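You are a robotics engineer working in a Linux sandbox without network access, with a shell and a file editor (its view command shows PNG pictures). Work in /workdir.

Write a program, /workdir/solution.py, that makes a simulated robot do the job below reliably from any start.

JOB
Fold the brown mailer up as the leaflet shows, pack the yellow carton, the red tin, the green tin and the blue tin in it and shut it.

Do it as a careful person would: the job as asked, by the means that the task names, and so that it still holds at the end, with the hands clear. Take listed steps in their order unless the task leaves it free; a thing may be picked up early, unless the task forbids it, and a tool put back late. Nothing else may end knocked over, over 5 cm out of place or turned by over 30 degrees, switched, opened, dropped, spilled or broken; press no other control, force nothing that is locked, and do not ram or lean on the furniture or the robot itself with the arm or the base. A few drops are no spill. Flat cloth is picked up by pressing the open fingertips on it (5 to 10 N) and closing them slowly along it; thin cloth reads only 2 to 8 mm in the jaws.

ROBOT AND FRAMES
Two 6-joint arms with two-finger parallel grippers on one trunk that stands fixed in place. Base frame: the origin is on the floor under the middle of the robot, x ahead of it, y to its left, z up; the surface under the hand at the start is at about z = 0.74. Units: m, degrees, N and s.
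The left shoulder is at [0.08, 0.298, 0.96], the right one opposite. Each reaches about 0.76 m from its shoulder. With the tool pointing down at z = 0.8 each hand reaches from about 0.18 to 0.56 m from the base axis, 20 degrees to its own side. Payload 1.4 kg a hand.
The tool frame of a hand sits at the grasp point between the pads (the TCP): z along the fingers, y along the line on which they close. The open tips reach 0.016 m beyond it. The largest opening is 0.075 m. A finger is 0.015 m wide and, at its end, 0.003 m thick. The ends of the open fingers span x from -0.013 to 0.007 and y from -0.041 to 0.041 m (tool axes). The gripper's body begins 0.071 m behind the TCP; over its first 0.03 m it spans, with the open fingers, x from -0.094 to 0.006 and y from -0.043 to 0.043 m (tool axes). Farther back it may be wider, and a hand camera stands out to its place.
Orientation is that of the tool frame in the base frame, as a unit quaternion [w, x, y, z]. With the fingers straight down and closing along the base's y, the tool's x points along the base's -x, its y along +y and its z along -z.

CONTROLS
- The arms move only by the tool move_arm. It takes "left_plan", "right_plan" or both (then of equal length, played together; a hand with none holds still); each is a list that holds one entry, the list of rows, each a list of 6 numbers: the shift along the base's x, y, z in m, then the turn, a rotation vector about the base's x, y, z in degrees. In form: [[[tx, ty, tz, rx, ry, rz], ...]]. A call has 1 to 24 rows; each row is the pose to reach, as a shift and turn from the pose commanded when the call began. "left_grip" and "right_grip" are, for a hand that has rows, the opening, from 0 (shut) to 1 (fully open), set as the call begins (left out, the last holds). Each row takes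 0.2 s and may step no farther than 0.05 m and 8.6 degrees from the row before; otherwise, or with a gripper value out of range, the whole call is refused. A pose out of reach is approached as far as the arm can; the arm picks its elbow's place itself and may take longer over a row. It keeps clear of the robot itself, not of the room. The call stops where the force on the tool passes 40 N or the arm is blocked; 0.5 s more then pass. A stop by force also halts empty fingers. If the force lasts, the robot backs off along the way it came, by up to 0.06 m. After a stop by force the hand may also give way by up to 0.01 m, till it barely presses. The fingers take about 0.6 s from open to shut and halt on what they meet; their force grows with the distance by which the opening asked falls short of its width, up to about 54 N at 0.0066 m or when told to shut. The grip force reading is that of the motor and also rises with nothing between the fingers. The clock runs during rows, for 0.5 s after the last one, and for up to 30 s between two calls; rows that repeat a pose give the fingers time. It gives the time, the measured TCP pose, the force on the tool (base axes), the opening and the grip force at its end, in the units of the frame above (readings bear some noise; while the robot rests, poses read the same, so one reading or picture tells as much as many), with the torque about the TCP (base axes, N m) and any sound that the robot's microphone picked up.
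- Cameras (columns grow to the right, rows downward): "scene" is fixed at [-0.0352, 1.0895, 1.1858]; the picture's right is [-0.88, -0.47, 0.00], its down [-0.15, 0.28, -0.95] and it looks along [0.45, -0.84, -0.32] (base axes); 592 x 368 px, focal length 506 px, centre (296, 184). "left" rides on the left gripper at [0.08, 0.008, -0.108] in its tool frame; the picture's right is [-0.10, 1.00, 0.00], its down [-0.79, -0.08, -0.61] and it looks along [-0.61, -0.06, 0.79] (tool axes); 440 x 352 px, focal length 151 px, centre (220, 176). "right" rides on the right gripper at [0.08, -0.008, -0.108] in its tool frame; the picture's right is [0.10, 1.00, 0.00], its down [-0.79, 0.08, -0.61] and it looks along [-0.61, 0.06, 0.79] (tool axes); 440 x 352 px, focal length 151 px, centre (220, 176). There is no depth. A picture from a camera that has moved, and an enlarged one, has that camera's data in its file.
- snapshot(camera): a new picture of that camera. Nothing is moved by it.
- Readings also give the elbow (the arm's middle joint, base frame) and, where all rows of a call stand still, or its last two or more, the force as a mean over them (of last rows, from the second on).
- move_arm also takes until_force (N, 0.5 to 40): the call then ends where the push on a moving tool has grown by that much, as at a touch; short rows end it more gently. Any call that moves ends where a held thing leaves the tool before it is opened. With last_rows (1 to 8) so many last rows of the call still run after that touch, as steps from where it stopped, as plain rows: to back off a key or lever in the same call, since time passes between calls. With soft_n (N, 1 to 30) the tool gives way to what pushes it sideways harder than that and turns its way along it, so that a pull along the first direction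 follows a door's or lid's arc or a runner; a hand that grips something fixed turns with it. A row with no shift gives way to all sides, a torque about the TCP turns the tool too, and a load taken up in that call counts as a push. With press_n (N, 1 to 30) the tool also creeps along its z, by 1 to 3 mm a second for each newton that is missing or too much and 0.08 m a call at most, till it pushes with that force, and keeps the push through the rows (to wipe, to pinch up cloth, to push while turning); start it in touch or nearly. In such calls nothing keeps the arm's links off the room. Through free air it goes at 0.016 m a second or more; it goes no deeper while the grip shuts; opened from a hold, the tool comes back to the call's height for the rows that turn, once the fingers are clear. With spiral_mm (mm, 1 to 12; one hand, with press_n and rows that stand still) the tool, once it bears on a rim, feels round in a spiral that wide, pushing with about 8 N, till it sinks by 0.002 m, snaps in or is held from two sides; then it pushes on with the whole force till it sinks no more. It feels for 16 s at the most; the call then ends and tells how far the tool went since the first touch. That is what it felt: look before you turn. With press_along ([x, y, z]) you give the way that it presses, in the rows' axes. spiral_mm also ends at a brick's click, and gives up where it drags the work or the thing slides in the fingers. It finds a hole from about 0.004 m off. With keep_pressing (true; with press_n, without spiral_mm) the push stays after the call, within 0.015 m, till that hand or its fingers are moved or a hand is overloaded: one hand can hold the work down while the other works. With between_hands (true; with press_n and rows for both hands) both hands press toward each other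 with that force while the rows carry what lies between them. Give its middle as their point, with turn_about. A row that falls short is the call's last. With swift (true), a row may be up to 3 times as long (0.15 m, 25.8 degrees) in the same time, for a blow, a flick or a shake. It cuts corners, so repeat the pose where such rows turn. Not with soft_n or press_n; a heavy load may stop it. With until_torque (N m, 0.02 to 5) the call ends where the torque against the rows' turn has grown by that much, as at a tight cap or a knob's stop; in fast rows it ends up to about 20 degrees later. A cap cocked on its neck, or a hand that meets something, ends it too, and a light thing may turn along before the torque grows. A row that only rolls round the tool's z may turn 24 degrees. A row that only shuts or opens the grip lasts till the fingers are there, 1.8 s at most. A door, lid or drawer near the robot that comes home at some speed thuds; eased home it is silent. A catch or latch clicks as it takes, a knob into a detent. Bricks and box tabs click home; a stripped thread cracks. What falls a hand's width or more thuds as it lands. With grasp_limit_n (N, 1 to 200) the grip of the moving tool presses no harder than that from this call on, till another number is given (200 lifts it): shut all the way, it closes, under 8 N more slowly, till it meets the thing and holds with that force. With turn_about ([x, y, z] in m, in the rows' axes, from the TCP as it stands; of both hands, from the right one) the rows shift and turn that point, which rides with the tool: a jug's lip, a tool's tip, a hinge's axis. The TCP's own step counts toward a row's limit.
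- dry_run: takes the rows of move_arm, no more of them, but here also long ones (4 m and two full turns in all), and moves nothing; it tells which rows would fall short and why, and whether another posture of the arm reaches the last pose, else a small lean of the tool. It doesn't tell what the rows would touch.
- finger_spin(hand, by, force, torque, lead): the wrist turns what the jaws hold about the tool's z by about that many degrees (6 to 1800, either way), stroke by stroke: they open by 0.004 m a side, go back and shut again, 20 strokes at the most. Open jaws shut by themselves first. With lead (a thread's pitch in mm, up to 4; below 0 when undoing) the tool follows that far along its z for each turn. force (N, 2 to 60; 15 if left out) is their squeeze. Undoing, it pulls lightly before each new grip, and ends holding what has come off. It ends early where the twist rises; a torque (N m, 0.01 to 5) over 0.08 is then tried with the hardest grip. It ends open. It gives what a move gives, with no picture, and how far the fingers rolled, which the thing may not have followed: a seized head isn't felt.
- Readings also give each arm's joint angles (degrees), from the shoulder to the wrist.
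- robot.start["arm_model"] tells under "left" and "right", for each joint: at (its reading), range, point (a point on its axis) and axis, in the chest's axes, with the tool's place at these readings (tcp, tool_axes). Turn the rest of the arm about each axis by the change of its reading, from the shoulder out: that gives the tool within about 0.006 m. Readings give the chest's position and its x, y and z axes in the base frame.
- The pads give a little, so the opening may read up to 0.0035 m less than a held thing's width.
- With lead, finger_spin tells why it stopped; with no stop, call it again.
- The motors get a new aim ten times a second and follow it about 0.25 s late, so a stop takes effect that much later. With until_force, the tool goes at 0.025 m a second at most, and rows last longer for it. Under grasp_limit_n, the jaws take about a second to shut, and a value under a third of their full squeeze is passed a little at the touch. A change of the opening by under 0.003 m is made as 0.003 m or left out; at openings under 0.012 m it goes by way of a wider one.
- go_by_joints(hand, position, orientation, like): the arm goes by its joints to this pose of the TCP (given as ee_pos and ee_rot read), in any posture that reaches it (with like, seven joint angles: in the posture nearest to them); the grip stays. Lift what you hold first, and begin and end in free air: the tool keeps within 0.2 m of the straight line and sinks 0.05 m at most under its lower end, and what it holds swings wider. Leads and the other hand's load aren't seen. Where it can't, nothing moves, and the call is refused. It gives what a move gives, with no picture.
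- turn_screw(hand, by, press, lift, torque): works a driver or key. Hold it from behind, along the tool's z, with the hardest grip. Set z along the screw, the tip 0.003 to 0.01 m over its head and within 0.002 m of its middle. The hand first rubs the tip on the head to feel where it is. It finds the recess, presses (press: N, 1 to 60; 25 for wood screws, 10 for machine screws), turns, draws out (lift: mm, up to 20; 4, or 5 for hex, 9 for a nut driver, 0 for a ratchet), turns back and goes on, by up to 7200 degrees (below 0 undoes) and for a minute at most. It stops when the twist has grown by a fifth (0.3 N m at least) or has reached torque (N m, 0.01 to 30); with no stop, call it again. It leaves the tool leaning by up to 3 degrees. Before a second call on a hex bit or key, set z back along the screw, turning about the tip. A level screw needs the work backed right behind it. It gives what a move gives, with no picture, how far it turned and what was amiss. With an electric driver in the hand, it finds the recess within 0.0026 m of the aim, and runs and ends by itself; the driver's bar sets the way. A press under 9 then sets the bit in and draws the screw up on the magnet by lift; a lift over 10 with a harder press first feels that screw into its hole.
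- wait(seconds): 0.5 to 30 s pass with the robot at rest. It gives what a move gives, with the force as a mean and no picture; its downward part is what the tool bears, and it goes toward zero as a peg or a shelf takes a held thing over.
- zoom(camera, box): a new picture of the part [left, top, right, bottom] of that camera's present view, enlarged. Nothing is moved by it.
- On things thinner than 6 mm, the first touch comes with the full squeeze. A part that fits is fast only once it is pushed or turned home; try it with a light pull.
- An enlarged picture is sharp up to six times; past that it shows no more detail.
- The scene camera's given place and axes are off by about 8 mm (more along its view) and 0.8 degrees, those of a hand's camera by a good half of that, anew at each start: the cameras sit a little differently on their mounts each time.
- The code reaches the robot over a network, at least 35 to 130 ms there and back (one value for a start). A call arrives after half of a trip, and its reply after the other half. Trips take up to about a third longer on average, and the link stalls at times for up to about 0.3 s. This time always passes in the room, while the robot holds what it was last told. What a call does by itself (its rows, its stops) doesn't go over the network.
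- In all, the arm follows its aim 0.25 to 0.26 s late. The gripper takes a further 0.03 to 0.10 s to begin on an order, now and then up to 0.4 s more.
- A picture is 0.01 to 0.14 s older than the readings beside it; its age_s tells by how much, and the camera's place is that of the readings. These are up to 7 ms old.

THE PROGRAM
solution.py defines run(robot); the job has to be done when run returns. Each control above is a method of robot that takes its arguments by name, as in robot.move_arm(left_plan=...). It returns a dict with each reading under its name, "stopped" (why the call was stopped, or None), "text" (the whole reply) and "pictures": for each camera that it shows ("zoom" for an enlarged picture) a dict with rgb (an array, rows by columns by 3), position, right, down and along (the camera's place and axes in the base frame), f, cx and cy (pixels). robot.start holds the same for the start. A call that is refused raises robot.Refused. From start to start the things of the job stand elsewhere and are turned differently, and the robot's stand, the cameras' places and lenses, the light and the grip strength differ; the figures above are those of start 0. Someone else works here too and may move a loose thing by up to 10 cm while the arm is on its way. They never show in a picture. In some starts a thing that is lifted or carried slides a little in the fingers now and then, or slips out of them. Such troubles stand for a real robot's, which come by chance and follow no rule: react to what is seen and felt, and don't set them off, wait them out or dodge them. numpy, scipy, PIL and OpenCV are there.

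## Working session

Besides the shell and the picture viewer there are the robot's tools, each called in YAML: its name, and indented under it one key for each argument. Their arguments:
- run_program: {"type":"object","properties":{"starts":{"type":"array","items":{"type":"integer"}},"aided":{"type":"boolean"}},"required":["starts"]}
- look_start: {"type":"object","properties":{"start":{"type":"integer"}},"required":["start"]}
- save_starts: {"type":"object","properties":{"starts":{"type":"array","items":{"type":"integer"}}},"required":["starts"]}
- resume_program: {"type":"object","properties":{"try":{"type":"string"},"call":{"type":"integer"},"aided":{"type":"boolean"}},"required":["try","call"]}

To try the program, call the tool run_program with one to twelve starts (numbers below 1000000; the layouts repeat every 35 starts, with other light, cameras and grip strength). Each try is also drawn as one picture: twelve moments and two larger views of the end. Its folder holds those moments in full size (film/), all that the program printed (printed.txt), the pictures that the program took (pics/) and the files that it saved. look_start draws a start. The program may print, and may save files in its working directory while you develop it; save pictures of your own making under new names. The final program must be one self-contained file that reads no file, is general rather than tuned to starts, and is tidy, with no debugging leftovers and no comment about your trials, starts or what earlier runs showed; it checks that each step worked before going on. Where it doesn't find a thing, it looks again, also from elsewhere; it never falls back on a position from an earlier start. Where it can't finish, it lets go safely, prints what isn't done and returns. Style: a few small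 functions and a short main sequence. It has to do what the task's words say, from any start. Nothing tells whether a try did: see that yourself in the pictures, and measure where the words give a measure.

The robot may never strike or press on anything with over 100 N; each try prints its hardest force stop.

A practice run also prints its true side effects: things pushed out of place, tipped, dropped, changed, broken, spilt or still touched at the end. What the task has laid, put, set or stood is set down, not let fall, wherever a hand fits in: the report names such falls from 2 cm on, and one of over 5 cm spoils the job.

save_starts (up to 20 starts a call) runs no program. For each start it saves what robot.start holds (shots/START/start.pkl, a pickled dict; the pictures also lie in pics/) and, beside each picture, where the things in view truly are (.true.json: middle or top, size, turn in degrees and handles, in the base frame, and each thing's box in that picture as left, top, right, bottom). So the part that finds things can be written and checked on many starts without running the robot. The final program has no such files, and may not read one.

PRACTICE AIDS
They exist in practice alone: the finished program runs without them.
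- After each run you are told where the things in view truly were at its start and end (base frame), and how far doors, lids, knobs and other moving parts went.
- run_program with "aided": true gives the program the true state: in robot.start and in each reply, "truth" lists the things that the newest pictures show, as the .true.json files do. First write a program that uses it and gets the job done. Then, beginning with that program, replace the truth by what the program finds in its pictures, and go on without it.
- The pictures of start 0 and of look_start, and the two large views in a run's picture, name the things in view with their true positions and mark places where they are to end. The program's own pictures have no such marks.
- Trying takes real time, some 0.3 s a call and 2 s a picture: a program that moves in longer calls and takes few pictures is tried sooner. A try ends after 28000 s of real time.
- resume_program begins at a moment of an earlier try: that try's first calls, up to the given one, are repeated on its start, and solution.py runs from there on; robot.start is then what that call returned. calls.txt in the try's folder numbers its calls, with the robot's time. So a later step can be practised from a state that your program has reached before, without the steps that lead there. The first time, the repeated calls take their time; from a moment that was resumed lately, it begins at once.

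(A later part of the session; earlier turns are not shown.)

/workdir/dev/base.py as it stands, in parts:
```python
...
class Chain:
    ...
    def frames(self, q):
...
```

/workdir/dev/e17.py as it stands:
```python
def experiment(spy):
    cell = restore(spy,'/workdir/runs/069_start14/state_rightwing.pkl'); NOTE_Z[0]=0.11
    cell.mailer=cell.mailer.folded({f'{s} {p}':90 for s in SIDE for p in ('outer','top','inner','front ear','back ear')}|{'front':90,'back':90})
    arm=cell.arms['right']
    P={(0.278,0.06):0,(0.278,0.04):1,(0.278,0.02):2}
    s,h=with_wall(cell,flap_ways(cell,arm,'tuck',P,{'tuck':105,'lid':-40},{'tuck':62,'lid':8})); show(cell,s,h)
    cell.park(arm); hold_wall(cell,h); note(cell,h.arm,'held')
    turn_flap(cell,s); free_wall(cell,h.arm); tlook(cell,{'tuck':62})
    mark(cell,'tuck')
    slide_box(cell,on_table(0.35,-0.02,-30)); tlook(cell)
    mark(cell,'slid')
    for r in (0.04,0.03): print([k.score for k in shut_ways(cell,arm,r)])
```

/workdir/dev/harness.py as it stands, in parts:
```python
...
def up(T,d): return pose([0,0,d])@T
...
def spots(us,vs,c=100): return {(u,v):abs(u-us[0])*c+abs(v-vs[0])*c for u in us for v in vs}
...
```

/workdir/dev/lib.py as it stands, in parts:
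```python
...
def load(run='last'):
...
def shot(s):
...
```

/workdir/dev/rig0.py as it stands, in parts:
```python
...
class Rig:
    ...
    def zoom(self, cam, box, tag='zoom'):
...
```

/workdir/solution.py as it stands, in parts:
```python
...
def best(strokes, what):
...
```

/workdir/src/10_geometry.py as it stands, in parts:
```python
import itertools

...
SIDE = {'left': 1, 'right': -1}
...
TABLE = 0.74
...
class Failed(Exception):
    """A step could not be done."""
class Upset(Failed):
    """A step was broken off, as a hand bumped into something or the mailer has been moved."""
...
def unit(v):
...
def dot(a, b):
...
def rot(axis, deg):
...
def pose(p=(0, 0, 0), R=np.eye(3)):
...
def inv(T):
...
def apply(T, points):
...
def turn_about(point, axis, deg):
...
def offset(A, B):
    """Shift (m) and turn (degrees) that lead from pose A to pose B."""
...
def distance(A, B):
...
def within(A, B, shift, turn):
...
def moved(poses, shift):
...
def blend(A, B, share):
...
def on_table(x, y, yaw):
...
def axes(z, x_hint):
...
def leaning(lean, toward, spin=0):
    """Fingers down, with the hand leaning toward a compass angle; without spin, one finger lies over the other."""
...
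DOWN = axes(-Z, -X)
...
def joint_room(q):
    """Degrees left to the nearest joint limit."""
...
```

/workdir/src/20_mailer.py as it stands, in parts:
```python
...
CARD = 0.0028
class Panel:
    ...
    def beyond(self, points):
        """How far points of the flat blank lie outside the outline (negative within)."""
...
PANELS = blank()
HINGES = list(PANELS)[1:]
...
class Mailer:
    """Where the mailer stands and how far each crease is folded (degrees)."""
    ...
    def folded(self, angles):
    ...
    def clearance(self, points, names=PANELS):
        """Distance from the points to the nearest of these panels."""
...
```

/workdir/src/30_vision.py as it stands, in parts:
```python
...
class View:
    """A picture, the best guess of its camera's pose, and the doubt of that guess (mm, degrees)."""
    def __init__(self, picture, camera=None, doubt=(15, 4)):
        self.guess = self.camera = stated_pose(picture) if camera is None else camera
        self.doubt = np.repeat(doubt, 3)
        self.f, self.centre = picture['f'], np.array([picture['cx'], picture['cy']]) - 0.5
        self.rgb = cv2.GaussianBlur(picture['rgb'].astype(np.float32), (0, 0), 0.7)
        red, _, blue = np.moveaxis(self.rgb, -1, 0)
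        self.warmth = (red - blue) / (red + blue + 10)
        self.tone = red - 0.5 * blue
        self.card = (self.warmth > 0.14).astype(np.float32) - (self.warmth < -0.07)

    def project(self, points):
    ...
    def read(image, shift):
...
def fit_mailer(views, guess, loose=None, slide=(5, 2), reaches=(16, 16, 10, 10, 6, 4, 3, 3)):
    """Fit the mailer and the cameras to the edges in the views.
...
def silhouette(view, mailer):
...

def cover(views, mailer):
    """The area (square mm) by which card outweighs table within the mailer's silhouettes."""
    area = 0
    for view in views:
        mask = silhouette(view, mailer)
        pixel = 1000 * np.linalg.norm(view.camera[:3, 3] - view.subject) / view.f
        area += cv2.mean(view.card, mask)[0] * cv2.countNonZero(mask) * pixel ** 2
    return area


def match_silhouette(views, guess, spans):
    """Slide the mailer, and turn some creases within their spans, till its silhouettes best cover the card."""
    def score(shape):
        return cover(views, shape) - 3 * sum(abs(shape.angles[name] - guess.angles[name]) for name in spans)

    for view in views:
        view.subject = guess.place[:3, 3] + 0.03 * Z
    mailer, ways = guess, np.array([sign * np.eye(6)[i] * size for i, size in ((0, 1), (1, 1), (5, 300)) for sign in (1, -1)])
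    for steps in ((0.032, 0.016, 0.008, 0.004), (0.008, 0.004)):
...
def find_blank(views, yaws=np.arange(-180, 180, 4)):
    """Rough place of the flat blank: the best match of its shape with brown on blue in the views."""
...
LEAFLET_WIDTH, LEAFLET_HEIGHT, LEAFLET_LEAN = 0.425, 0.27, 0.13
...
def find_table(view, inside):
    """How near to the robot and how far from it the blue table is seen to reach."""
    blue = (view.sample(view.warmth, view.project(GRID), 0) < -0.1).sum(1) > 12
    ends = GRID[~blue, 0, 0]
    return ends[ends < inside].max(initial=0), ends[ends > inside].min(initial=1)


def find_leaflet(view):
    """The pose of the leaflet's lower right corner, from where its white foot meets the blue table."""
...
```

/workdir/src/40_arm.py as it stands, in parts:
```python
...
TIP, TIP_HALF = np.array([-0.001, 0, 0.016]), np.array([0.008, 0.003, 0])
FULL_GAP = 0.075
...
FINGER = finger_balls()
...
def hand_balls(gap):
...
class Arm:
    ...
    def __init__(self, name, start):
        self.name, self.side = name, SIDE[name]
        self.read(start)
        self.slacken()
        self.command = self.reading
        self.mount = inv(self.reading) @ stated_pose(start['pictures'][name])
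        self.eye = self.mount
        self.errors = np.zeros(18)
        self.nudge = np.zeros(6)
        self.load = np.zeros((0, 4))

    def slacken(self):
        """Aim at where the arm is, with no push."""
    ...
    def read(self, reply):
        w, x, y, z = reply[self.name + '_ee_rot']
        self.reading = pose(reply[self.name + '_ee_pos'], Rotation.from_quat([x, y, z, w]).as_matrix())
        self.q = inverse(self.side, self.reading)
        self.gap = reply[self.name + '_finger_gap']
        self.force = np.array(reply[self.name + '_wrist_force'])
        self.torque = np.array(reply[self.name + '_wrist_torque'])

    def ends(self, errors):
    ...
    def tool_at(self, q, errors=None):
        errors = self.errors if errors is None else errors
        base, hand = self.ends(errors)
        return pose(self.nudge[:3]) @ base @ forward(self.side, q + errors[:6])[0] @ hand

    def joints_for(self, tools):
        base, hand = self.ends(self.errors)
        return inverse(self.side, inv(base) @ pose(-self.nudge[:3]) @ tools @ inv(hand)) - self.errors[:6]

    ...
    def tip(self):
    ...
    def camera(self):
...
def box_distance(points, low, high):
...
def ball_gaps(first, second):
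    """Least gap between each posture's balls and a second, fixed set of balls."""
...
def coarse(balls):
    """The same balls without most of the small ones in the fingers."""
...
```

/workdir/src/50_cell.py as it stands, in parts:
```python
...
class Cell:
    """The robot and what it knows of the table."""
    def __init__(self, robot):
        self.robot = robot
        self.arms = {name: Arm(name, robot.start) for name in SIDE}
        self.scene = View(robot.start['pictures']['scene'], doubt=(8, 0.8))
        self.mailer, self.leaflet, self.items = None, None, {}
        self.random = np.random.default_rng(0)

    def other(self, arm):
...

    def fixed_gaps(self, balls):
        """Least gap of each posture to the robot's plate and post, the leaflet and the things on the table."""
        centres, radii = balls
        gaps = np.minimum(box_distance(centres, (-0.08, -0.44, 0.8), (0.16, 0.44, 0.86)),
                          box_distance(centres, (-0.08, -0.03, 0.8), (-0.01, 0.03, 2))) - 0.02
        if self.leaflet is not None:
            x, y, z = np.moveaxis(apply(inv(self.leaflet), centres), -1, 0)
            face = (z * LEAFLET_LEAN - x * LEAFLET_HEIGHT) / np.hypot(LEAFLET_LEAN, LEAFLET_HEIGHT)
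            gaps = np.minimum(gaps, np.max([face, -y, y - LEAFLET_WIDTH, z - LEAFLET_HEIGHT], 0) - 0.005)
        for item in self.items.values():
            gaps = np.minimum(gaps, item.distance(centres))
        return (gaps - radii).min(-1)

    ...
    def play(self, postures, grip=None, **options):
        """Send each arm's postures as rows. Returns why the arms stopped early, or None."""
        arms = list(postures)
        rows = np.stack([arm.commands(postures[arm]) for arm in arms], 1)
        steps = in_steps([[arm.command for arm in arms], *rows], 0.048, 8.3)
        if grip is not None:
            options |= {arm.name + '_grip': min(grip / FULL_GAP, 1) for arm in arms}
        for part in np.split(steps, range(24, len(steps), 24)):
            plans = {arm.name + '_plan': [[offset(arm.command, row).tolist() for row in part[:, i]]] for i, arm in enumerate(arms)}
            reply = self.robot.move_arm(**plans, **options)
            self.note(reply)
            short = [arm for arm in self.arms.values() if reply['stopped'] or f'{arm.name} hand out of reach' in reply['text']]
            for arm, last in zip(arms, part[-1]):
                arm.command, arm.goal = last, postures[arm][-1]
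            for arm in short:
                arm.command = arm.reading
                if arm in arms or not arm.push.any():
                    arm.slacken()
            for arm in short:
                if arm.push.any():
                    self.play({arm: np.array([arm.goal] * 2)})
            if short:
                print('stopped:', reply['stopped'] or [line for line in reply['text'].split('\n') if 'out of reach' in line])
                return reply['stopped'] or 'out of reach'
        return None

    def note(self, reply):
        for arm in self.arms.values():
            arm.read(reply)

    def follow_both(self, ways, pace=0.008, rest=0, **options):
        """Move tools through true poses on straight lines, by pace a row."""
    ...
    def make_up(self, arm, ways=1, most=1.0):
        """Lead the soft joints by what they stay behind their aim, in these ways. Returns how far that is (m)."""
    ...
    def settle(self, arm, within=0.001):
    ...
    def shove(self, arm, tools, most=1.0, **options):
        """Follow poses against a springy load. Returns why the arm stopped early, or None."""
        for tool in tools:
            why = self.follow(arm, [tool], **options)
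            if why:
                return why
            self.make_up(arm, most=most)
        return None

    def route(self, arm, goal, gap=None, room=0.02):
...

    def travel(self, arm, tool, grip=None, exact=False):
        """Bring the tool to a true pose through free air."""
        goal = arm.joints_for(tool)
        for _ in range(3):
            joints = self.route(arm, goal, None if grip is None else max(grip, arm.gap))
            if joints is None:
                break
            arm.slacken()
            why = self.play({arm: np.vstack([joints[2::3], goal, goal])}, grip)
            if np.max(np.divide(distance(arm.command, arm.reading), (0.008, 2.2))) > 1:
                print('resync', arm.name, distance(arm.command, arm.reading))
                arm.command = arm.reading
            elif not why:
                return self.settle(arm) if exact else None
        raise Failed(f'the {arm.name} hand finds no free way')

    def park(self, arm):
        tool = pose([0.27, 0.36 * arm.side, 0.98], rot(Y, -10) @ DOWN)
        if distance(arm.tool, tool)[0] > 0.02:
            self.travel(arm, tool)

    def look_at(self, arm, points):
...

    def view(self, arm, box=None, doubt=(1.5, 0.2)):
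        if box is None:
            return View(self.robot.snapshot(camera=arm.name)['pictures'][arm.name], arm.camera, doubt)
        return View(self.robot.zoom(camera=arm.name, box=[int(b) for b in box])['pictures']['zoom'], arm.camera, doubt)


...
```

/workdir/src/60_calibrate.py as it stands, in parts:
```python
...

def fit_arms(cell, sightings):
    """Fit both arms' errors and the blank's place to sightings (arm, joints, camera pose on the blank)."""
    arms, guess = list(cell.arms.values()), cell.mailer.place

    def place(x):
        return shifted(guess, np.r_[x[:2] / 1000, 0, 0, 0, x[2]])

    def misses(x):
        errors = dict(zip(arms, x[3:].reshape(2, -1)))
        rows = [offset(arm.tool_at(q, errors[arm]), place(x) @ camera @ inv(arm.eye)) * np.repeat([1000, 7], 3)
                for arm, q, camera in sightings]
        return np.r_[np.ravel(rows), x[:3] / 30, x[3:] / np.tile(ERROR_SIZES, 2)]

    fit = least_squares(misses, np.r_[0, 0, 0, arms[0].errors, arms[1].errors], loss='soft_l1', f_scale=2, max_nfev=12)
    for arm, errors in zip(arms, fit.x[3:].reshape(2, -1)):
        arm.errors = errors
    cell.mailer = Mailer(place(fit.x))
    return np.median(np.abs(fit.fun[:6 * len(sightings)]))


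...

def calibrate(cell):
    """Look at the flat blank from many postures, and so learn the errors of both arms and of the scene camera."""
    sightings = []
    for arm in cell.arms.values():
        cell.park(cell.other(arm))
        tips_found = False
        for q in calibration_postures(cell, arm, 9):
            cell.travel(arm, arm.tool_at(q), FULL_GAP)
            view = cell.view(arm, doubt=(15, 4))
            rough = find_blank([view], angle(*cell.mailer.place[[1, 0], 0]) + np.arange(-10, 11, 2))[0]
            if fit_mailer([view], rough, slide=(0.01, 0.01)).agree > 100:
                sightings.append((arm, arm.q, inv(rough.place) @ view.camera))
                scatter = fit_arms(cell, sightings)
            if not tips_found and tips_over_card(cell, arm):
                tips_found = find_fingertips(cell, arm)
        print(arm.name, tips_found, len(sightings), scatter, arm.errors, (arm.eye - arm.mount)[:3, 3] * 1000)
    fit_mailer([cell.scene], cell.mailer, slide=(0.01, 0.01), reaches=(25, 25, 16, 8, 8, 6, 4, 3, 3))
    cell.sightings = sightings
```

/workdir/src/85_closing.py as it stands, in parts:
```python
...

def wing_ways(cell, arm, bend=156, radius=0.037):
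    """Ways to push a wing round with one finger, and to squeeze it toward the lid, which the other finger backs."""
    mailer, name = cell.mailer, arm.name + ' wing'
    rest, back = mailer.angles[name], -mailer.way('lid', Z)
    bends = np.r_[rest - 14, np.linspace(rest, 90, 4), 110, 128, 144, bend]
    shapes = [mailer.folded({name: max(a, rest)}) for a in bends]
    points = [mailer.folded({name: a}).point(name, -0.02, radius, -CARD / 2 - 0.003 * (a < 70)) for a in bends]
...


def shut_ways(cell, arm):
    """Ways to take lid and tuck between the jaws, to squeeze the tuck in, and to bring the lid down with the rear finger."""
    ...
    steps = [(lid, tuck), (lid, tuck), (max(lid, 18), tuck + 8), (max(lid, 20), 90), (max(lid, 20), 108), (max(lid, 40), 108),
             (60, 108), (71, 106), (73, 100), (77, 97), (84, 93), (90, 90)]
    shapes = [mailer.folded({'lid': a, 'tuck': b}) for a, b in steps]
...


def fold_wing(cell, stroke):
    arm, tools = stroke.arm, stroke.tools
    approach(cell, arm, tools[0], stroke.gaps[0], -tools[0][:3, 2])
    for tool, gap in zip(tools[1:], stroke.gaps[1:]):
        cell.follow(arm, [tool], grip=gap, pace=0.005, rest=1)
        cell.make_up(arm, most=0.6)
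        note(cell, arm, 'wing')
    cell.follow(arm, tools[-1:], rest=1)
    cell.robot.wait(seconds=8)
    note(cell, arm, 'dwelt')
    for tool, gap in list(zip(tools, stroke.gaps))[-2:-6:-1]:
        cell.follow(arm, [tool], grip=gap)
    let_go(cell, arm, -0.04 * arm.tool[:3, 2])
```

```bash
cd /workdir && python3 - <<'E'
def sub(path, old, new, count=1):
    s=open(path).read(); assert old in s, (path, old); open(path,'w').write(s.replace(old,new,count))
p='src/30_vision.py'
sub(p,"0) < -0.1).sum(1) > 12","0) < -0.06).sum(1) > 12")
sub(p,"- (self.warmth < -0.07)\n","- (self.warmth < -0.06)\n")
sub(p,'''def cover(views, mailer):
    """The area (square mm) by which card outweighs table within the mailer's silhouettes."""
    area = 0
    for view in views:
        mask = silhouette(view, mailer)
        pixel = 1000 * np.linalg.norm(view.camera[:3, 3] - view.subject) / view.f
        area += cv2.mean(view.card, mask)[0] * cv2.countNonZero(mask) * pixel ** 2
    return area


''','''def table_share(views, mailer):
    """How much of what the mailer should hide is seen to be table."""
    seen = np.concatenate([view.card[silhouette(view, mailer) > 0] for view in views])
    return ((seen < 0).sum() + 100) / (np.count_nonzero(seen) + 100)


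''')
sub(p,'''    def score(shape):
        return cover(views, shape) - 3 * sum(abs(shape.angles[name] - guess.angles[name]) for name in spans)

    for view in views:
        view.subject = guess.place[:3, 3] + 0.03 * Z
''','''    pixel_areas = [(1000 * np.linalg.norm(view.camera[:3, 3] - guess.place[:3, 3]) / view.f) ** 2 for view in views]

    def score(shape):
        masks = [silhouette(view, shape) for view in views]
        covered = [cv2.mean(view.card, mask)[0] * cv2.countNonZero(mask) for view, mask in zip(views, masks)]
        return np.dot(covered, pixel_areas) - 3 * sum(abs(shape.angles[name] - guess.angles[name]) for name in spans)

''')
p='src/40_arm.py'
sub(p,"        self.nudge = np.zeros(6)\n","")
sub(p,"return pose(self.nudge[:3]) @ base @ forward","return base @ forward")
sub(p,"inv(base) @ pose(-self.nudge[:3]) @ tools","inv(base) @ tools")
sub(p,"        self.torque = np.array(reply[self.name + '_wrist_torque'])\n","")
p='src/50_cell.py'
sub(p,'''        self.mailer, self.leaflet, self.items = None, None, {}
''','''        self.mailer, self.leaflet, self.table, self.items = None, None, (0, 1), {}
        self.loose = set()
''')
sub(p,'''    def fixed_gaps(self, balls):
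        """Least gap of each posture to the robot's plate and post, the leaflet and the things on the table."""
        centres, radii = balls
        gaps = np.minimum(box_distance(centres, (-0.08, -0.44, 0.8), (0.16, 0.44, 0.86)),
                          box_distance(centres, (-0.08, -0.03, 0.8), (-0.01, 0.03, 2))) - 0.02
        if self.leaflet is not None:
            x, y, z = np.moveaxis(apply(inv(self.leaflet), centres), -1, 0)
            face = (z * LEAFLET_LEAN - x * LEAFLET_HEIGHT) / np.hypot(LEAFLET_LEAN, LEAFLET_HEIGHT)
            gaps = np.minimum(gaps, np.max([face, -y, y - LEAFLET_WIDTH, z - LEAFLET_HEIGHT], 0) - 0.005)
        for item in self.items.values():
''','''    def borne(self, points, margin=0.01):
        return (points[..., 0] > self.table[0] + margin) & (points[..., 0] < self.table[1] - margin)

    def room_at(self, points):
        """Distance from the points to the robot's plate and post, the wall and the leaflet."""
        x, y, z = np.moveaxis(apply(inv(self.leaflet), points), -1, 0)
        face = (z * LEAFLET_LEAN - x * LEAFLET_HEIGHT) / np.hypot(LEAFLET_LEAN, LEAFLET_HEIGHT)
        return np.min([box_distance(points, (-0.08, -0.44, 0.8), (0.16, 0.44, 0.86)) - 0.02,
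                       box_distance(points, (-0.08, -0.03, 0.8), (-0.01, 0.03, 2)) - 0.02, self.table[1] - points[..., 0],
                       np.max([face, -y, y - LEAFLET_WIDTH, z - LEAFLET_HEIGHT], 0) - 0.005], 0)

    def fixed_gaps(self, balls):
        """Least gap of each posture to the room and the goods."""
        centres, radii = balls
        gaps = self.room_at(centres)
        for item in self.items.values():
''')
sub(p,'''        """Send each arm's postures as rows. Returns why the arms stopped early, or None."""''',
'''        """Send each arm's postures as rows. Tells whether all of them ran."""''')
sub(p,'''            self.note(reply)
''','''            for arm in self.arms.values():
                arm.read(reply)
''')
sub(p,'''            if short:
                print('stopped:', reply['stopped'] or [line for line in reply['text'].split('\\n') if 'out of reach' in line])
                return reply['stopped'] or 'out of reach'
        return None

    def note(self, reply):
        for arm in self.arms.values():
            arm.read(reply)
''','''            if any(word in (reply['stopped'] or '') for word in ('limit', 'blocked')):
                raise Upset('a hand bumped into something')
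            if short:
                return False
        return True
''')
sub(p,'''        """Follow poses against a springy load. Returns why the arm stopped early, or None."""
        for tool in tools:
            why = self.follow(arm, [tool], **options)
            if why:
                return why
            self.make_up(arm, most=most)
        return None
''','''        """Follow poses against a springy load."""
        for tool in tools:
            if not self.follow(arm, [tool], **options):
                self.follow(arm, [tool], **options)
            self.make_up(arm, most=most)
''')
sub(p,'''            why = self.play({arm: np.vstack([joints[2::3], goal, goal])}, grip)
            if np.max(np.divide(distance(arm.command, arm.reading), (0.008, 2.2))) > 1:
                print('resync', arm.name, distance(arm.command, arm.reading))
                arm.command = arm.reading
            elif not why:
                return self.settle(arm) if exact else None
''','''            arrived = self.play({arm: np.vstack([joints[2::3], goal, goal])}, grip)
            if not within(arm.command, arm.reading, 0.008, 2.2):
                arm.command = arm.reading
            elif arrived:
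                return
''')
sub(p,"def travel(self, arm, tool, grip=None, exact=False):","def travel(self, arm, tool, grip=None):")
sub(p,'''        tool = pose([0.27, 0.36 * arm.side, 0.98], rot(Y, -10) @ DOWN)
        if distance(arm.tool, tool)[0] > 0.02:
            self.travel(arm, tool)
''','''        """Bring a hand out of the way, with its camera toward the middle of the table."""
        tool = pose([0.27, 0.35 * arm.side - 0.04, 0.99], rot(Z, -55 * arm.side) @ DOWN)
        if not within(arm.tool, tool, 0.02, 5):
            self.travel(arm, tool)
''')
sub(p,'''    def view(self, arm, box=None''','''    def scene_view(self, width=0.7):
        """An enlarged picture of the mailer from the scene camera."""
        middle, size = self.mailer.point('back', 0, 0, 0) + 0.05 * Z, np.array(self.scene.card.shape[::-1])
        half = size / size[0] * self.scene.f * width / apply(inv(self.scene.camera), middle)[2] / 2
        centre = np.clip(self.scene.project(middle), half, size - half)
        picture = self.robot.zoom(camera='scene', box=[int(b) for b in (*centre - half, *centre + half)])['pictures']['zoom']
        return View(picture, self.scene.camera, (0.3, 0.03))

    def look(self, expected=None):
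        """Learn the mailer's place and loose creases anew. Creases that are expected at new angles are searched for."""
        expected, was = expected or {}, self.mailer
        spans = {name: (min(a, was.angles[name]) - 12, max(a, was.angles[name]) + 20) for name, a in expected.items()}
        self.loose |= set(expected)
        for attempt in range(3):
            views = [self.view(arm) for arm in self.arms.values()] + [self.scene_view()]
            seen = match_silhouette(views, was.folded(expected), spans)
            seen = fit_mailer(views, seen, {name: 5 if name in expected else 2 for name in self.loose})
            if table_share(views, seen) < 0.06:
                self.mailer = seen
                return views
            spans = {name: (-30, 120) for name in HINGES if name in self.loose}
        raise Failed('the mailer is not as it should be')

    def view(self, arm, box=None''')
p='src/60_calibrate.py'
sub(p,'''def calibrate(cell):
    """Look at the flat blank from many postures, and so learn the errors of both arms and of the scene camera."""
    sightings = []
    for arm in cell.arms.values():
        cell.park(cell.other(arm))
''','''def learn_arms(cell):
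    """Look at the flat blank from many postures, and so learn the errors of both arms."""
    sightings = []
    for arm in cell.arms.values():
''')
sub(p,'''                scatter = fit_arms(cell, sightings)
''','''                fit_arms(cell, sightings)
''')
sub(p,'''    return np.median(np.abs(fit.fun[:6 * len(sightings)]))
''','')
sub(p,'''        print(arm.name, tips_found, len(sightings), scatter, arm.errors, (arm.eye - arm.mount)[:3, 3] * 1000)
    fit_mailer([cell.scene], cell.mailer, slide=(0.01, 0.01), reaches=(25, 25, 16, 8, 8, 6, 4, 3, 3))
    cell.sightings = sightings
''','''        cell.park(arm)
        if not tips_found or sum(sighting[0] is arm for sighting in sightings) < 5:
            return False
    return True


def survey(cell, views):
    cell.mailer, share = find_blank(views)
    if share < 0.3:
        raise Failed('the flat mailer is nowhere to be seen')
    cell.leaflet, cell.table = find_leaflet(cell.scene), find_table(cell.scene, cell.mailer.place[0, 3])


def calibrate(cell):
    """Find the blank, and learn from it the errors of the arms and of the scene camera, provided it lay still."""
    survey(cell, [cell.scene] + [View(cell.robot.start['pictures'][name]) for name in SIDE])
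    for arm in cell.arms.values():
        cell.park(arm)
    for _ in range(3):
        cell.scene = View(cell.robot.snapshot(camera='scene')['pictures']['scene'], doubt=(8, 0.8))
        learnt = learn_arms(cell)
        fit_mailer([cell.scene], cell.mailer, slide=(0.01, 0.01), reaches=(25, 25, 16, 8, 8, 6, 4, 3, 3))
        views = [cell.scene_view()]
        if learnt and within(fit_mailer(views, match_silhouette(views, cell.mailer, {})).place, cell.mailer.place, 0.006, 2):
            cell.leaflet, cell.table = find_leaflet(cell.scene), find_table(cell.scene, cell.mailer.place[0, 3])
            return
        cell.mailer = find_blank([cell.view(arm) for arm in cell.arms.values()])[0]
    raise Failed('the hands could not be found in their own pictures')
''')
E
cat > src/70_strokes.py <<'E'


# ---------------------------------------------------------------- planning strokes

def touch(R, point, normal, tip=TIP):
    """Tool poses that lay the fingertips on a surface at this point; the normal points to the fingers' side."""
    return pose(point + (np.abs(normal @ R) @ TIP_HALF)[..., None] * normal - R @ tip, R)


def choices(*families):
    """Every mix of some families of values, with its cost; a family maps values to costs."""
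    for mix in itertools.product(*[family.items() for family in families]):
        yield *[value for value, _ in mix], sum(cost for _, cost in mix)


def near(best, step, count, cost):
    """A family of values round the best one, which cost more with each step."""
    return {best + i * step: abs(i) * cost for i in range(-count, count + 1)}


class Stroke:
    """A way of one tool, with the shape that the mailer has at each of its poses."""

    def __init__(self, arm, tools, shapes, gaps, score):
        self.arm, self.tools, self.shapes, self.gaps, self.score = arm, tools, shapes, gaps, score
        self.place = shapes[0].place

    def balls(self):
        balls = [coarse(self.arm.balls(q, gap)) for q, gap in zip(self.arm.joints_for(self.tools), self.gaps)]
        return [np.concatenate(part) for part in zip(*balls)]

    def follow(self, mailer):
        """Go along with a small shift of the mailer."""
        if not within(self.place, mailer.place, 0.01, 4):
            raise Upset('the mailer keeps moving')
        self.tools, self.place = mailer.place @ inv(self.place) @ self.tools, mailer.place


def rank(cell, arm, ways, shapes, gap=0, touched=(), ignored=(), beside=None, count=1, depth=0.03):
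    """The best of these ways (pairs of cost and poses): within reach, with room all round, and cheap.

    The last `depth` of the fingers may meet the touched panels. beside holds balls to keep clear of.
    """
    if not ways:
        return []
    cost, tools = (np.array(column) for column in zip(*ways))
    joints, gap = arm.joints_for(tools), np.broadcast_to(gap, len(shapes))
    reach = joint_room(joints).min(1) - np.maximum(np.abs(np.diff(joints, axis=1)).max((1, 2), initial=0) - 90, 0)
    cost = cost + np.maximum(15 - reach, 0) * 0.5
    order, strokes = [i for i in np.argsort(cost, kind='stable') if reach[i] > 3], []
    others = [name for name in PANELS if name not in touched and name not in ignored]
    for first in range(0, len(order), 40):
        keep = np.array(order[first:first + 40])
        if len(strokes) >= count and strokes[count - 1].score > 12 - cost[keep[0]]:
            break
        room = np.full(len(keep), 0.012)
        for step in np.argsort(np.arange(len(shapes)) % 3, kind='stable'):
            centres, radii = balls = arm.balls(joints[keep, step], gap[step])
            back = np.r_[np.tile(TIP[2] - FINGER[:, 2], 2), np.ones(len(radii) - 2 * len(FINGER))]
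            gaps = [cell.fixed_gaps(balls), (centres[..., 2] - TABLE - radii)[:, back > 0.03].min(1) * 2,
                    (shapes[step].clearance(centres[:, back > depth], touched) - radii[back > depth]).min(1),
                    (shapes[step].clearance(centres, others) - radii).min(1)]
            if beside is not None:
                gaps.append((ball_gaps(coarse(balls), beside) - 0.014) / 2)
            room = np.min([room] + gaps, 0)
            keep, room = keep[room > 0], room[room > 0]
            if not len(keep):
                break
        strokes += [Stroke(arm, tools[i], shapes, gap, left * 1000 - cost[i]) for i, left in zip(keep, room)]
        strokes.sort(key=lambda stroke: -stroke.score)
    return strokes[:count]


def flat_panels(shapes):
    return [name for name in PANELS if all(shape.frames[name][2, 2] > 0.995 for shape in shapes)]


def side_turn(arm, lean, pitch):
    """The hand leaning to its own side of the mailer, and pitched toward the robot, with the jaws across the side wall."""
    return rot(Y, -pitch * (1 - lean / 54)) @ leaning(lean, arm.side * 90, 90 - 90 * arm.side)


def side_choices():
    return choices(near(0, 0.0125, 2, 1.5), {0: 0, 7: 1, 14: 2, 21: 3.5, 28: 5})


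# ---------------------------------------------------------------- holding and sliding the mailer

def approach(cell, stroke, way=None):
    """Come to just short of a stroke's first pose, along the fingers or this way, and see that the mailer is still there."""
    arm, way = stroke.arm, -stroke.tools[0][:3, 2] if way is None else way
    cell.travel(arm, moved(stroke.tools[0], 0.03 * way), stroke.gaps[0])
    if not cell.other(arm).push.any():
        cell.look()
    stroke.follow(cell.mailer)
    cell.follow(arm, [moved(stroke.tools[0], 0.008 * way)], rest=1)
    cell.settle(arm)


def press_down(cell, arm, tool, force):
    """From just above, press the fingertips down at this pose. Returns how much higher they rest."""
    arm.push = -2 * Z
    cell.follow(arm, [moved(tool, -0.001 * Z)], pace=0.004, rest=1)
    arm.push = -7 * Z
    cell.follow(arm, [tool], rest=1)
    higher = arm.tip[2] - apply(tool, TIP)[2]
    for share in (0.6, 1):
        arm.push = -max(share * force, 7) * Z
        cell.follow(arm, [moved(tool, higher * Z)], rest=1)
    return higher


def let_go(cell, arm, way, gap=None):
    """Stop pushing, open to this gap, and draw the hand away."""
    arm.slacken()
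    if gap is not None:
        cell.follow(arm, [arm.aim], grip=gap, rest=3, grasp_limit_n=200)
    cell.follow(arm, [arm.aim, moved(arm.aim, way)], pace=0.015)


class Press:
    """A hold with the open fingertips on the flat card, at some mix of these places; the first ones are the best."""

    def __init__(self, us, vs):
        self.spots = {(u, v): 100 * (abs(u - us[0]) + abs(v - vs[0])) for u in us for v in vs}

    def ways(self, cell, arm, shapes, beside):
        turns, flat = list(choices(near(0, 15, 12, 0), near(0, 12, 3, 1.5))), flat_panels(shapes)
        R, costs = np.array([rot(Z, spin) @ rot(Y, pitch) @ DOWN for spin, pitch, _ in turns]), np.array([cost for *_, cost in turns])
        place, back, holds = shapes[0].place, pose(-np.r_[np.zeros(len(shapes)), 0.04, 0.08][:, None] * Z), []
        for gap in (FULL_GAP, 0.045):
            ways = []
            for (u, v), extra in self.spots.items():
                tips = [u, v, 0] + np.array([1, -1])[:, None, None] * R[:, :, 1] * (gap / 2 + 0.002)
                borne = np.any([(PANELS[name].beyond(tips) < -0.005).all(0) for name in flat], 0) & cell.borne(apply(place, tips)).all(0)
                ways += [(cost + extra + 70 * (FULL_GAP - gap), place @ tool @ back)
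                         for cost, tool in zip(costs[borne], touch(R[borne], np.array([u, v, CARD]), Z))]
            holds += rank(cell, arm, ways, shapes + shapes[:1] * 2, gap, flat, beside=beside, depth=0.02)
        return holds

    def take(self, cell, hold):
        approach(cell, hold, Z)
        press_down(cell, hold.arm, hold.tools[0], 23)

    def leave(self, cell, arm):
        let_go(cell, arm, -0.08 * arm.tool[:3, 2])


class Pinch:
    """A hold with a finished side wall, or else the front wall, between the jaws."""

    def ways(self, cell, arm, shapes, beside=None):
        grips = [(cost, side_turn(arm, 0, pitch), (along, arm.side * 0.0998, 0.014)) for along, pitch, cost in side_choices()]
        grips += [(cost + 5, rot(X, -arm.side * tilt) @ rot(Z, spin) @ DOWN, (-0.0645, arm.side * along, 0.028 + abs(tilt) / 5000))
                  for along, tilt, spin, cost in choices(near(0.035, 0.015, 2, 0.5), near(10, 10, 4, 0.5), {90: 0, -90: 0})]
        shapes = shapes[:1] + shapes + shapes[-1:]
        places = moved(np.array([shape.place for shape in shapes]), np.r_[0.061, [0] * (len(shapes) - 2), 0.061][:, None] * Z)
        return rank(cell, arm, [(cost, places @ touch(R, np.array(point), Z)) for cost, R, point in grips], shapes, 0.026, beside=beside)

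    def take(self, cell, hold):
        approach(cell, hold, Z)
        arm, astride = hold.arm, hold.tools[1:2]
        cell.follow(arm, astride, rest=1)
        cell.settle(arm)
        cell.follow(arm, astride, grip=0, rest=4, grasp_limit_n=50)
        arm.push = -12 * Z
        cell.follow(arm, astride, rest=1)
        cell.look()

    def leave(self, cell, arm):
        let_go(cell, arm, 0.075 * Z, 0.03)


def drag_ways(cell, shapes):
    """A way for each hand to draw the blank through these shapes with its fingertips on a side panel."""
    strokes = []
    for arm in cell.arms.values():
        ways = [(cost, [shape.place @ touch(leaning(lean, toward, spin), np.array([u, v * arm.side, CARD]), Z) for shape in shapes])
                for u, v, lean, toward, spin, cost in choices(near(0, 0.04, 1, 2), near(0.135, 0.06, 1, 2), {0: 0, 15: 3},
                                                              near(0, 90, 2, 0), near(0, 30, 5, 0))]
        ways = [(cost, tools) for cost, tools in ways if cell.borne(np.array(tools)[:, :3, 3]).all()]
        strokes += rank(cell, arm, ways, shapes, touched=flat_panels(shapes), beside=strokes[0].balls() if strokes else None, depth=0.02)
    return strokes * (len(strokes) == 2)


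def drag(cell, strokes):
    for stroke in strokes:
        cell.travel(stroke.arm, moved(stroke.tools[0], 0.03 * Z), 0)
    for stroke in strokes:
        approach(cell, stroke, Z)
        stroke.tools = moved(stroke.tools, press_down(cell, stroke.arm, stroke.tools[0], 9) * Z)
    for steps in ([1, 2], [3, 4], [5, 6], [6]):
        for stroke in strokes:
            stroke.arm.push = -9 * Z + 3 * unit(apply(stroke.tools[-1], TIP) - apply(stroke.tools[0], TIP))
        cell.follow_both({stroke.arm: stroke.tools[steps] for stroke in strokes})
        for stroke in strokes:
            cell.make_up(stroke.arm, [1, 1, 0, 1, 1, 1])
    for arm in cell.arms.values():
        arm.slacken()
    cell.follow_both({arm: [arm.aim, moved(arm.aim, 0.05 * Z)] for arm in cell.arms.values()}, pace=0.015)


def pull_ways(cell, shapes):
    """The best way for a hand to draw the box through these shapes by a wall."""
    return sorted([way for arm in cell.arms.values() for way in Pinch().ways(cell, arm, shapes)], key=lambda way: way.score)[-1:]


def pull(cell, strokes):
    hold, = strokes
    Pinch().take(cell, hold)
    hold.arm.push = -3 * Z
    cell.follow(hold.arm, hold.tools[2:-1], rest=1)
    Pinch().leave(cell, hold.arm)
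E
cat > src/80_folding.py <<'E'


# ---------------------------------------------------------------- the strokes that fold the walls

def pry_ways(cell, arm, name, width, alongs):
    """Ways to pinch a flat panel between its edge and the card behind its crease, and to roll it up."""
    mailer, strokes = cell.mailer.folded({name: 0}), []
    out, axis = mailer.way(name, PANELS[name].out), mailer.way(name, PANELS[name].axis)
    for roll in (50, 42, 36, 30):
        rolls, ways = np.linspace(-1.5, roll, 5), []
        for along, lean, sign, cost in choices(alongs, near(0, 8, 5, 2), {1: 0, -1: 0}):
            point = mailer.point(name, along, width - 0.069, CARD / 2)
            start = touch(rot(out, lean) @ axes(-Z, np.cross(sign * out, -Z)), point, Z, TIP - sign * 0.0355 * Y)
            if cell.borne(point + FULL_GAP * out):
                ways.append((cost + (50 - roll) / 2, [turn_about(point, axis, a) @ start for a in rolls]))
        shapes = [mailer.folded({name: max(a, 0) * 1.1}) for a in rolls]
        strokes += rank(cell, arm, ways, shapes, FULL_GAP, list(PANELS), depth=0.02)
    return strokes


def pry_up(cell, stroke):
    """Give a flat panel a lasting bend, so that a finger fits under it."""
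    approach(cell, stroke, Z)
    arm, roll = stroke.arm, offset(*stroke.tools[[0, -1]])[3:]
    inward = np.sign(stroke.tools[0][:3, 1] @ np.cross(roll, Z)) * Y
    press_down(cell, arm, stroke.tools[0], 24)
    start, arm.lead, arm.push_at = arm.tool, np.zeros(6), TIP + 0.015 * inward
    cell.follow(arm, [start], rest=1)
    cell.follow(arm, [start], grip=0.05, rest=5, grasp_limit_n=14)
    start, arm.push_at = arm.tool, TIP + arm.gap / 2 * inward
    tools = [turn_about(apply(start, arm.push_at), roll, a) @ start for a in np.linspace(0, np.linalg.norm(roll), 5)]
    for tool, force in zip(tools[1:], (22, 18, 15, 15)):
        arm.push = -force * Z
        cell.follow(arm, [tool], pace=0.005)
    cell.follow(arm, tools[2:3], pace=0.006)
    arm.slacken()
    cell.follow(arm, [arm.aim, moved(arm.aim, 0.002 * Z)], grip=FULL_GAP, rest=2, grasp_limit_n=200)
    let_go(cell, arm, -0.04 * arm.tool[:3, 2])


def lay_on(shape, name, turn, along, out):
    """The pose in which the shut fingers touch a panel's outer face, with their tips as near as may be to this point."""
    normal = -shape.way(name, Z)
    tool = touch(shape.place[:3, :3] @ turn, shape.point(name, along, out, -CARD / 2), normal)
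    balls = hand_balls(0)[:2 * len(FINGER)]
    local = apply(inv(shape.frames[name]) @ tool, balls[:, :3])
    return moved(tool, normal * (local[:, 2] + balls[:, 3])[PANELS[name].beyond(local) < 0.001].max(initial=0))


def skim(mailer, turn, u, v):
    """The pose with the fingertips just clear of the table at this place."""
    return touch(mailer.place[:3, :3] @ turn, apply(mailer.place, [u, v, 0.003]), Z)


def front_wall_ways(cell, arm):
    """Ways to slip the shut fingers under the front wall's edge, and to carry it up and over."""
    mailer, rest = cell.mailer, cell.mailer.angles['front']
    bends = [rest, rest, *np.linspace(rest + 10, 130, 7), 143, 154]
    shapes = [mailer.folded({'front': bend}) for bend in bends]
    edge = apply(inv(mailer.place), mailer.point('front', 0, 0.0646))[0]
    ways = []
    for along, lean, turned, spin, cost in choices(near(arm.side * 0.045, 0.03, 1, 1), near(52, 6, 2, 2.5), near(0, 12, 3, 1.5),
                                                   {0: 0, 180: 0}):
        turns = [leaning(np.interp(bend, (60, 138), (lean, 35)), 180 + turned, spin) for bend in bends]
        path = [lay_on(shape, 'front', turn, along, 0.0646 - min(bend / 2000, 0.018)) for shape, turn, bend in zip(shapes, turns, bends)]
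        entry = ([skim(mailer, turns[0], edge + u, along) for u in (-0.008, min(rest / 2500, 0.012))] if rest < 45
                 else [moved(path[0], mailer.way('front', -air * Z)) for air in (0.012, 0.004)])
        ways.append((cost, entry + path[2:]))
    return rank(cell, arm, ways, shapes, touched=['front'], depth=0.075, count=3)


def lid_lift_ways(cell, arm):
    """Ways to slip the shut fingers under a wing from the side, up to its root, and to lift the lid by it."""
    mailer, side = cell.mailer, arm.side
    shapes = [mailer.folded({'back': bend, 'lid': 0.15 * bend}) for bend in (0, 0, 0, 15, 35, 60, 88)]
    ways = []
    for lean, turned, cost in choices(near(55, 5, 1, 2), near(0, 12, 2, 1.5)):
        turn = leaning(lean, side * (90 + turned), 90 - 90 * side)
        entry = [skim(mailer, turn, 0.195, side * v) for v in (0.156, 0.12, 0.088)]
        ways.append((cost, entry + [moved(entry[2], shape.point('lid', 0, 0.0664) - shapes[0].point('lid', 0, 0.0664))
                                    for shape in shapes[3:]]))
    return rank(cell, arm, ways, shapes, touched=['lid', 'back'], ignored=[arm.name + ' wing'], count=3)


def back_wall_ways(cell, arm):
    """Ways to bring the shut fingers behind the half-raised lid from the side, and to fold the back wall far over."""
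    mailer, side, rest = cell.mailer, arm.side, cell.mailer.angles['back']
    bends = [rest, rest, *np.linspace(rest + 8, 154, 8)]
    shapes = [mailer.folded({'back': bend, 'lid': 4 if bend > rest else min(mailer.angles['lid'], 0)}) for bend in bends]
    ways = []
    for lean, toward, spin, cost in choices(near(52, 6, 1, 0), near(65, 15, 3, 0), near(0, 30, 6, 0)):
        path = [lay_on(shape, 'lid', leaning(np.interp(bend, (90, 154), (lean, 28)), side * toward, spin), side * 0.073, 0.018)
                for shape, bend in zip(shapes, bends)]
        aside = [moved(path[0], mailer.way('lid', [0, side * v, -0.008])) for v in (0.05, 0)]
        ways.append((cost, aside + path[2:]))
    return rank(cell, arm, ways, shapes, touched=['lid', 'back', arm.name + ' wing'], count=3, depth=0.04)


def ear_ways(cell, arm, end):
    """Ways to push an ear round its crease with the shut fingertips, low down and from the side."""
    mailer, name, sign = cell.mailer, f'{arm.name} {end} ear', -1 if end == 'front' else 1
    rest = mailer.angles[name]
    bends = [rest, rest, *np.linspace(rest + 20, 146, 6)]
    shapes, ways = [mailer.folded({name: bend}) for bend in bends], []
    for lean, first, last, spin, cost in choices(near(46, 8, 2, 0.7), near(58, 13, 2, 0.7), near(105, 15, 1, 1), near(0, 30, 6, 0)):
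        turns = [leaning(lean, arm.side * (90 - sign * (90 - toward)), spin + arm.side * sign * (first - toward) * 0.7)
                 for toward in np.interp(bends, (0, 140), (first, last))]
        path = [lay_on(shape, name, turn, -sign * 0.017, 0.04) for shape, turn in zip(shapes, turns)]
        ways.append((cost, [moved(path[0], mailer.way(name, -0.008 * Z))] + path[1:]))
    return rank(cell, arm, ways, shapes, touched=[name], count=3, depth=0.06)


def upright_ways(cell, arm, name):
    """Ways to push the front or back wall upright from outside."""
    mailer, sign = cell.mailer, -1 if name == 'front' else 1
    shapes, ways = [mailer.folded({name: bend}) for bend in (min(mailer.angles[name], 84) - 8, 84, 93)], []
    for along, lean, toward, spin, cost in choices(near(0.065, 0.015, 1, 1), near(25, 12, 2, 0.7), near(50, 25, 2, 0.5), near(0, 30, 6, 0)):
        turn = leaning(lean, arm.side * (90 - sign * (90 - toward)), spin)
        ways.append((cost, [lay_on(shape, name, turn, arm.side * along, 0.045) for shape in shapes]))
    return rank(cell, arm, ways, [mailer] + shapes[1:], touched=[name], count=3, depth=0.04)


def sweep(cell, stroke, free, back, most=0.5, way=None):
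    """Play a stroke whose first poses meet no load, stay at its end while the crease sets, and go some poses back."""
    approach(cell, stroke, way)
    arm, tools = stroke.arm, stroke.tools
    cell.follow(arm, tools[:free], pace=0.006)
    cell.shove(arm, [*tools[free:], tools[-1]], most)
    cell.robot.wait(seconds=9)
    arm.slacken()
    cell.follow(arm, tools[::-1][1:back + 1])
    let_go(cell, arm, -0.06 * arm.tool[:3, 2])


def flap_ways(cell, arm, name, points, far, rest):
    """Ways to pinch a wing or the tuck at one of these points of the blank, to turn it to the far angles, and back to rest."""
    mailer = cell.mailer
    shapes = [mailer] + [mailer.folded({hinge: np.interp(step, (0, 4, 6), (mailer.angles[hinge], far[hinge], rest[hinge])) for hinge in far})
                         for step in range(7)]
    ways = []
    for (u, v), slant, sign, cost in choices(points, near(45, 15, 4, 0.5), {1: 0, -1: 0}):
        z = rot(Z, slant * arm.side) @ -X
        R = axes(z, np.cross(sign * Z, z))
        grip = pose([u, v * arm.side, CARD / 2] - R @ TIP, R)
        ways.append((cost, [mailer.frames[name] @ grip @ pose(-0.037 * Z)] + [shape.frames[name] @ grip for shape in shapes[1:]]))
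    return rank(cell, arm, ways, shapes, [0.03, 0.03] + [0.003] * 6, ignored=[name], count=4)


def turn_flap(cell, stroke):
    approach(cell, stroke)
    arm, tools = stroke.arm, stroke.tools
    cell.follow(arm, tools[1:2], rest=1)
    cell.follow(arm, tools[1:2], grip=0, rest=4, grasp_limit_n=40)
    cell.shove(arm, tools[2:6], 0.5)
    cell.robot.wait(seconds=8)
    cell.shove(arm, tools[6:], 0.5)
    let_go(cell, arm, -0.05 * arm.tool[:3, 2], 0.03)


# Raising a side, step by step: the angles of its outer, top and inner creases, how far from the inner crease the
# fingertips touch, the hand's lean, and its push (N).
RAISE = [(5, 1, 30, 0.05, 54, 0), (20, 3, 36, 0.044, 54, 0), (40, 4, 36, 0.034, 50, 0), (62, 5, 34, 0.02, 42, 0),
         (80, 5, 33, 0.009, 35, 0), (90, 8, 36, 0.009, 30, 4), (90, 25, 38, 0.009, 26, 10), (90, 50, 40, 0.009, 20, 14),
         (90, 75, 42, 0.009, 14, 14), (90, 90, 45, 0.009, 10, 12)]
# Rolling it over with the jaws astride: the same, but with the air at the outer fingertip in place of a push.
ROLL = [(68, 62, 28, 0.044, 36, 0.014), (80, 60, 27, 0.044, 36, 0.001), (90, 60, 27, 0.044, 30, 0), (90, 72, 34, 0.044, 25, 0),
        (90, 80, 42, 0.044, 21, 0), (90, 85, 52, 0.048, 16, 0), (90, 87, 63, 0.053, 10, 0), (90, 87, 74, 0.058, 2, 0),
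        (90, 90, 90, 0.058, 0, 0)]


def side_angles(side, outer, top, inner):
    return {side + ' outer': outer, side + ' top': top, side + ' inner': inner}


def side_shape(mailer, side, outer, top, inner):
    ears = {f'{side} {end} ear': max(mailer.angles[f'{side} {end} ear'], outer) for end in ('front', 'back')}
    return mailer.folded(side_angles(side, outer, top, inner) | ears)


def rank_side(cell, arm, ways, shapes, gaps=0):
    return rank(cell, arm, ways, shapes, gaps, [arm.name + ' inner'], depth=0.075, count=3,
                ignored=[f'{arm.name} {part}' for part in ('outer', 'top', 'front ear', 'back ear')])


def side_raise_ways(cell, arm):
    """Ways to slip the shut fingers under an inner wall, to raise the side, and to bend its narrow top over the ears."""
    mailer, name = cell.mailer, arm.name + ' inner'
    shapes = [side_shape(mailer, arm.name, *step[:3]) for step in RAISE]
    edge, ways = max(abs(apply(inv(mailer.place), mailer.point(name, 0, 0.0633))[1]), 0.23), []
    for along, pitch, cost in side_choices():
        turns = [side_turn(arm, step[4], pitch) for step in RAISE]
        ways.append((cost, [skim(mailer, turns[0], along, arm.side * (edge + v)) for v in (0.008, -0.012)]
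                     + [lay_on(shape, name, turn, along, step[3]) for shape, turn, step in zip(shapes, turns, RAISE)]))
    return rank_side(cell, arm, ways, [mailer, mailer] + shapes)


def raise_side(cell, stroke):
    approach(cell, stroke, Z)
    arm, tools = stroke.arm, stroke.tools
    cell.follow(arm, tools[1:2], pace=0.006)
    for tool, shape, (*_, force) in zip(tools[2:], stroke.shapes[2:], RAISE):
        arm.push = force * shape.way(arm.name + ' inner', Z)
        cell.shove(arm, [tool], 0.6, rest=1)
    cell.robot.wait(seconds=5)
    arm.slacken()
    out = cell.mailer.way('base', arm.side * Y)
    cell.follow(arm, [moved(arm.aim, rise * Z + way * out) for rise, way in ((0, 0), (0.012, 0.01), (0.02, 0.04), (0.04, 0.06))])


def side_roll_ways(cell, arm):
    """Ways to roll a raised side's inner wall down with one finger while the other bears on the outer wall, and to squeeze."""
    mailer, inner, outer = cell.mailer, arm.name + ' inner', arm.name + ' outer'
    shapes = [mailer] + [side_shape(mailer, arm.name, *step[:3]) for step in ROLL]
    ways = []
    for along, pitch, cost in side_choices():
        path, gaps = [], []
        for shape, (*_, radius, lean, air) in zip(shapes, [(0.044, 38, 0.05), *ROLL]):
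            R = mailer.place[:3, :3] @ side_turn(arm, lean, pitch)
            point, outward = shape.point(inner, along, radius, -CARD / 2), -shape.way(outer, Z)
            gap = (shape.point(outer, 0, 0, -CARD / 2 - air) - point) @ outward / abs(R[:, 1] @ outward)
            gaps.append(min(gap, FULL_GAP))
            path.append(pose(point - R @ (TIP - arm.side * gaps[-1] / 2 * Y), R))
        ways.append((cost, [moved(path[0], -0.008 * mailer.way(inner, Z))] + path[1:]))
    return rank_side(cell, arm, ways, shapes, gaps)


def roll_side(cell, stroke):
    """Roll the side over and squeeze it, and then press on its ridge to send the tabs home."""
    approach(cell, stroke)
    arm, tools = stroke.arm, stroke.tools
    for tool, gap in zip(tools[1:-1], stroke.gaps[1:]):
        cell.shove(arm, [tool], 0.4, grip=gap, grasp_limit_n=15)
    cell.follow(arm, [blend(tools[-2], tools[-1], 0.5)], grip=0, rest=4, grasp_limit_n=15)
    cell.follow(arm, tools[-1:], grip=0, rest=5, grasp_limit_n=35)
    flat = 0.006 < arm.gap < 0.0115
    let_go(cell, arm, 0.08 * Z, 0.03)
    if flat:
        along = apply(inv(stroke.place) @ tools[-1], TIP)[0]
        ridge = touch(tools[-1][:3, :3], apply(stroke.place, [along, arm.side * 0.098, 0.068]), Z)
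        cell.follow(arm, [moved(ridge, 0.015 * Z)], grip=0, rest=4)
        cell.settle(arm)
        press_down(cell, arm, ridge, 24)
        let_go(cell, arm, 0.04 * Z)
E
python3 - <<'E'
def sub(path, old, new, count=1):
    s=open(path).read(); assert old in s, (path, old); open(path,'w').write(s.replace(old,new,count))
p='/workdir/src/85_closing.py'
s=open(p).read(); s=s[:s.index('def fold_wing')]
s=s.replace('''def shut_ways(cell, arm):''','''def fold_wing(cell, stroke):
    approach(cell, stroke)
    arm, steps = stroke.arm, list(zip(stroke.tools, stroke.gaps))
    for tool, gap in steps[1:] + steps[-1:]:
        cell.shove(arm, [tool], 0.6, grip=gap, pace=0.005, rest=1)
    cell.robot.wait(seconds=8)
    for tool, gap in steps[-2:-6:-1]:
        cell.follow(arm, [tool], grip=gap)
    let_go(cell, arm, -0.04 * arm.tool[:3, 2])


def shut_ways(cell, arm):''')
s=s.replace('bend=156','bend=154').replace('(84, 93), (90, 90)]','(84, 93), (89, 90)]')
s+='''def shut_lid(cell, stroke):
    approach(cell, stroke)
    arm, tools = stroke.arm, stroke.tools
    for tool, gap in zip(tools[1:], stroke.gaps[1:]):
        cell.shove(arm, [tool], 0.6, grip=gap, pace=0.005, rest=1)
    rear = np.sign(tools[-1][:3, 1] @ cell.mailer.way('base', X)) * Y
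    arm.lead, arm.push, arm.push_at = arm.lead / 2, -10 * Z, TIP + arm.gap / 2 * rear
    cell.follow(arm, tools[-1:], rest=2)
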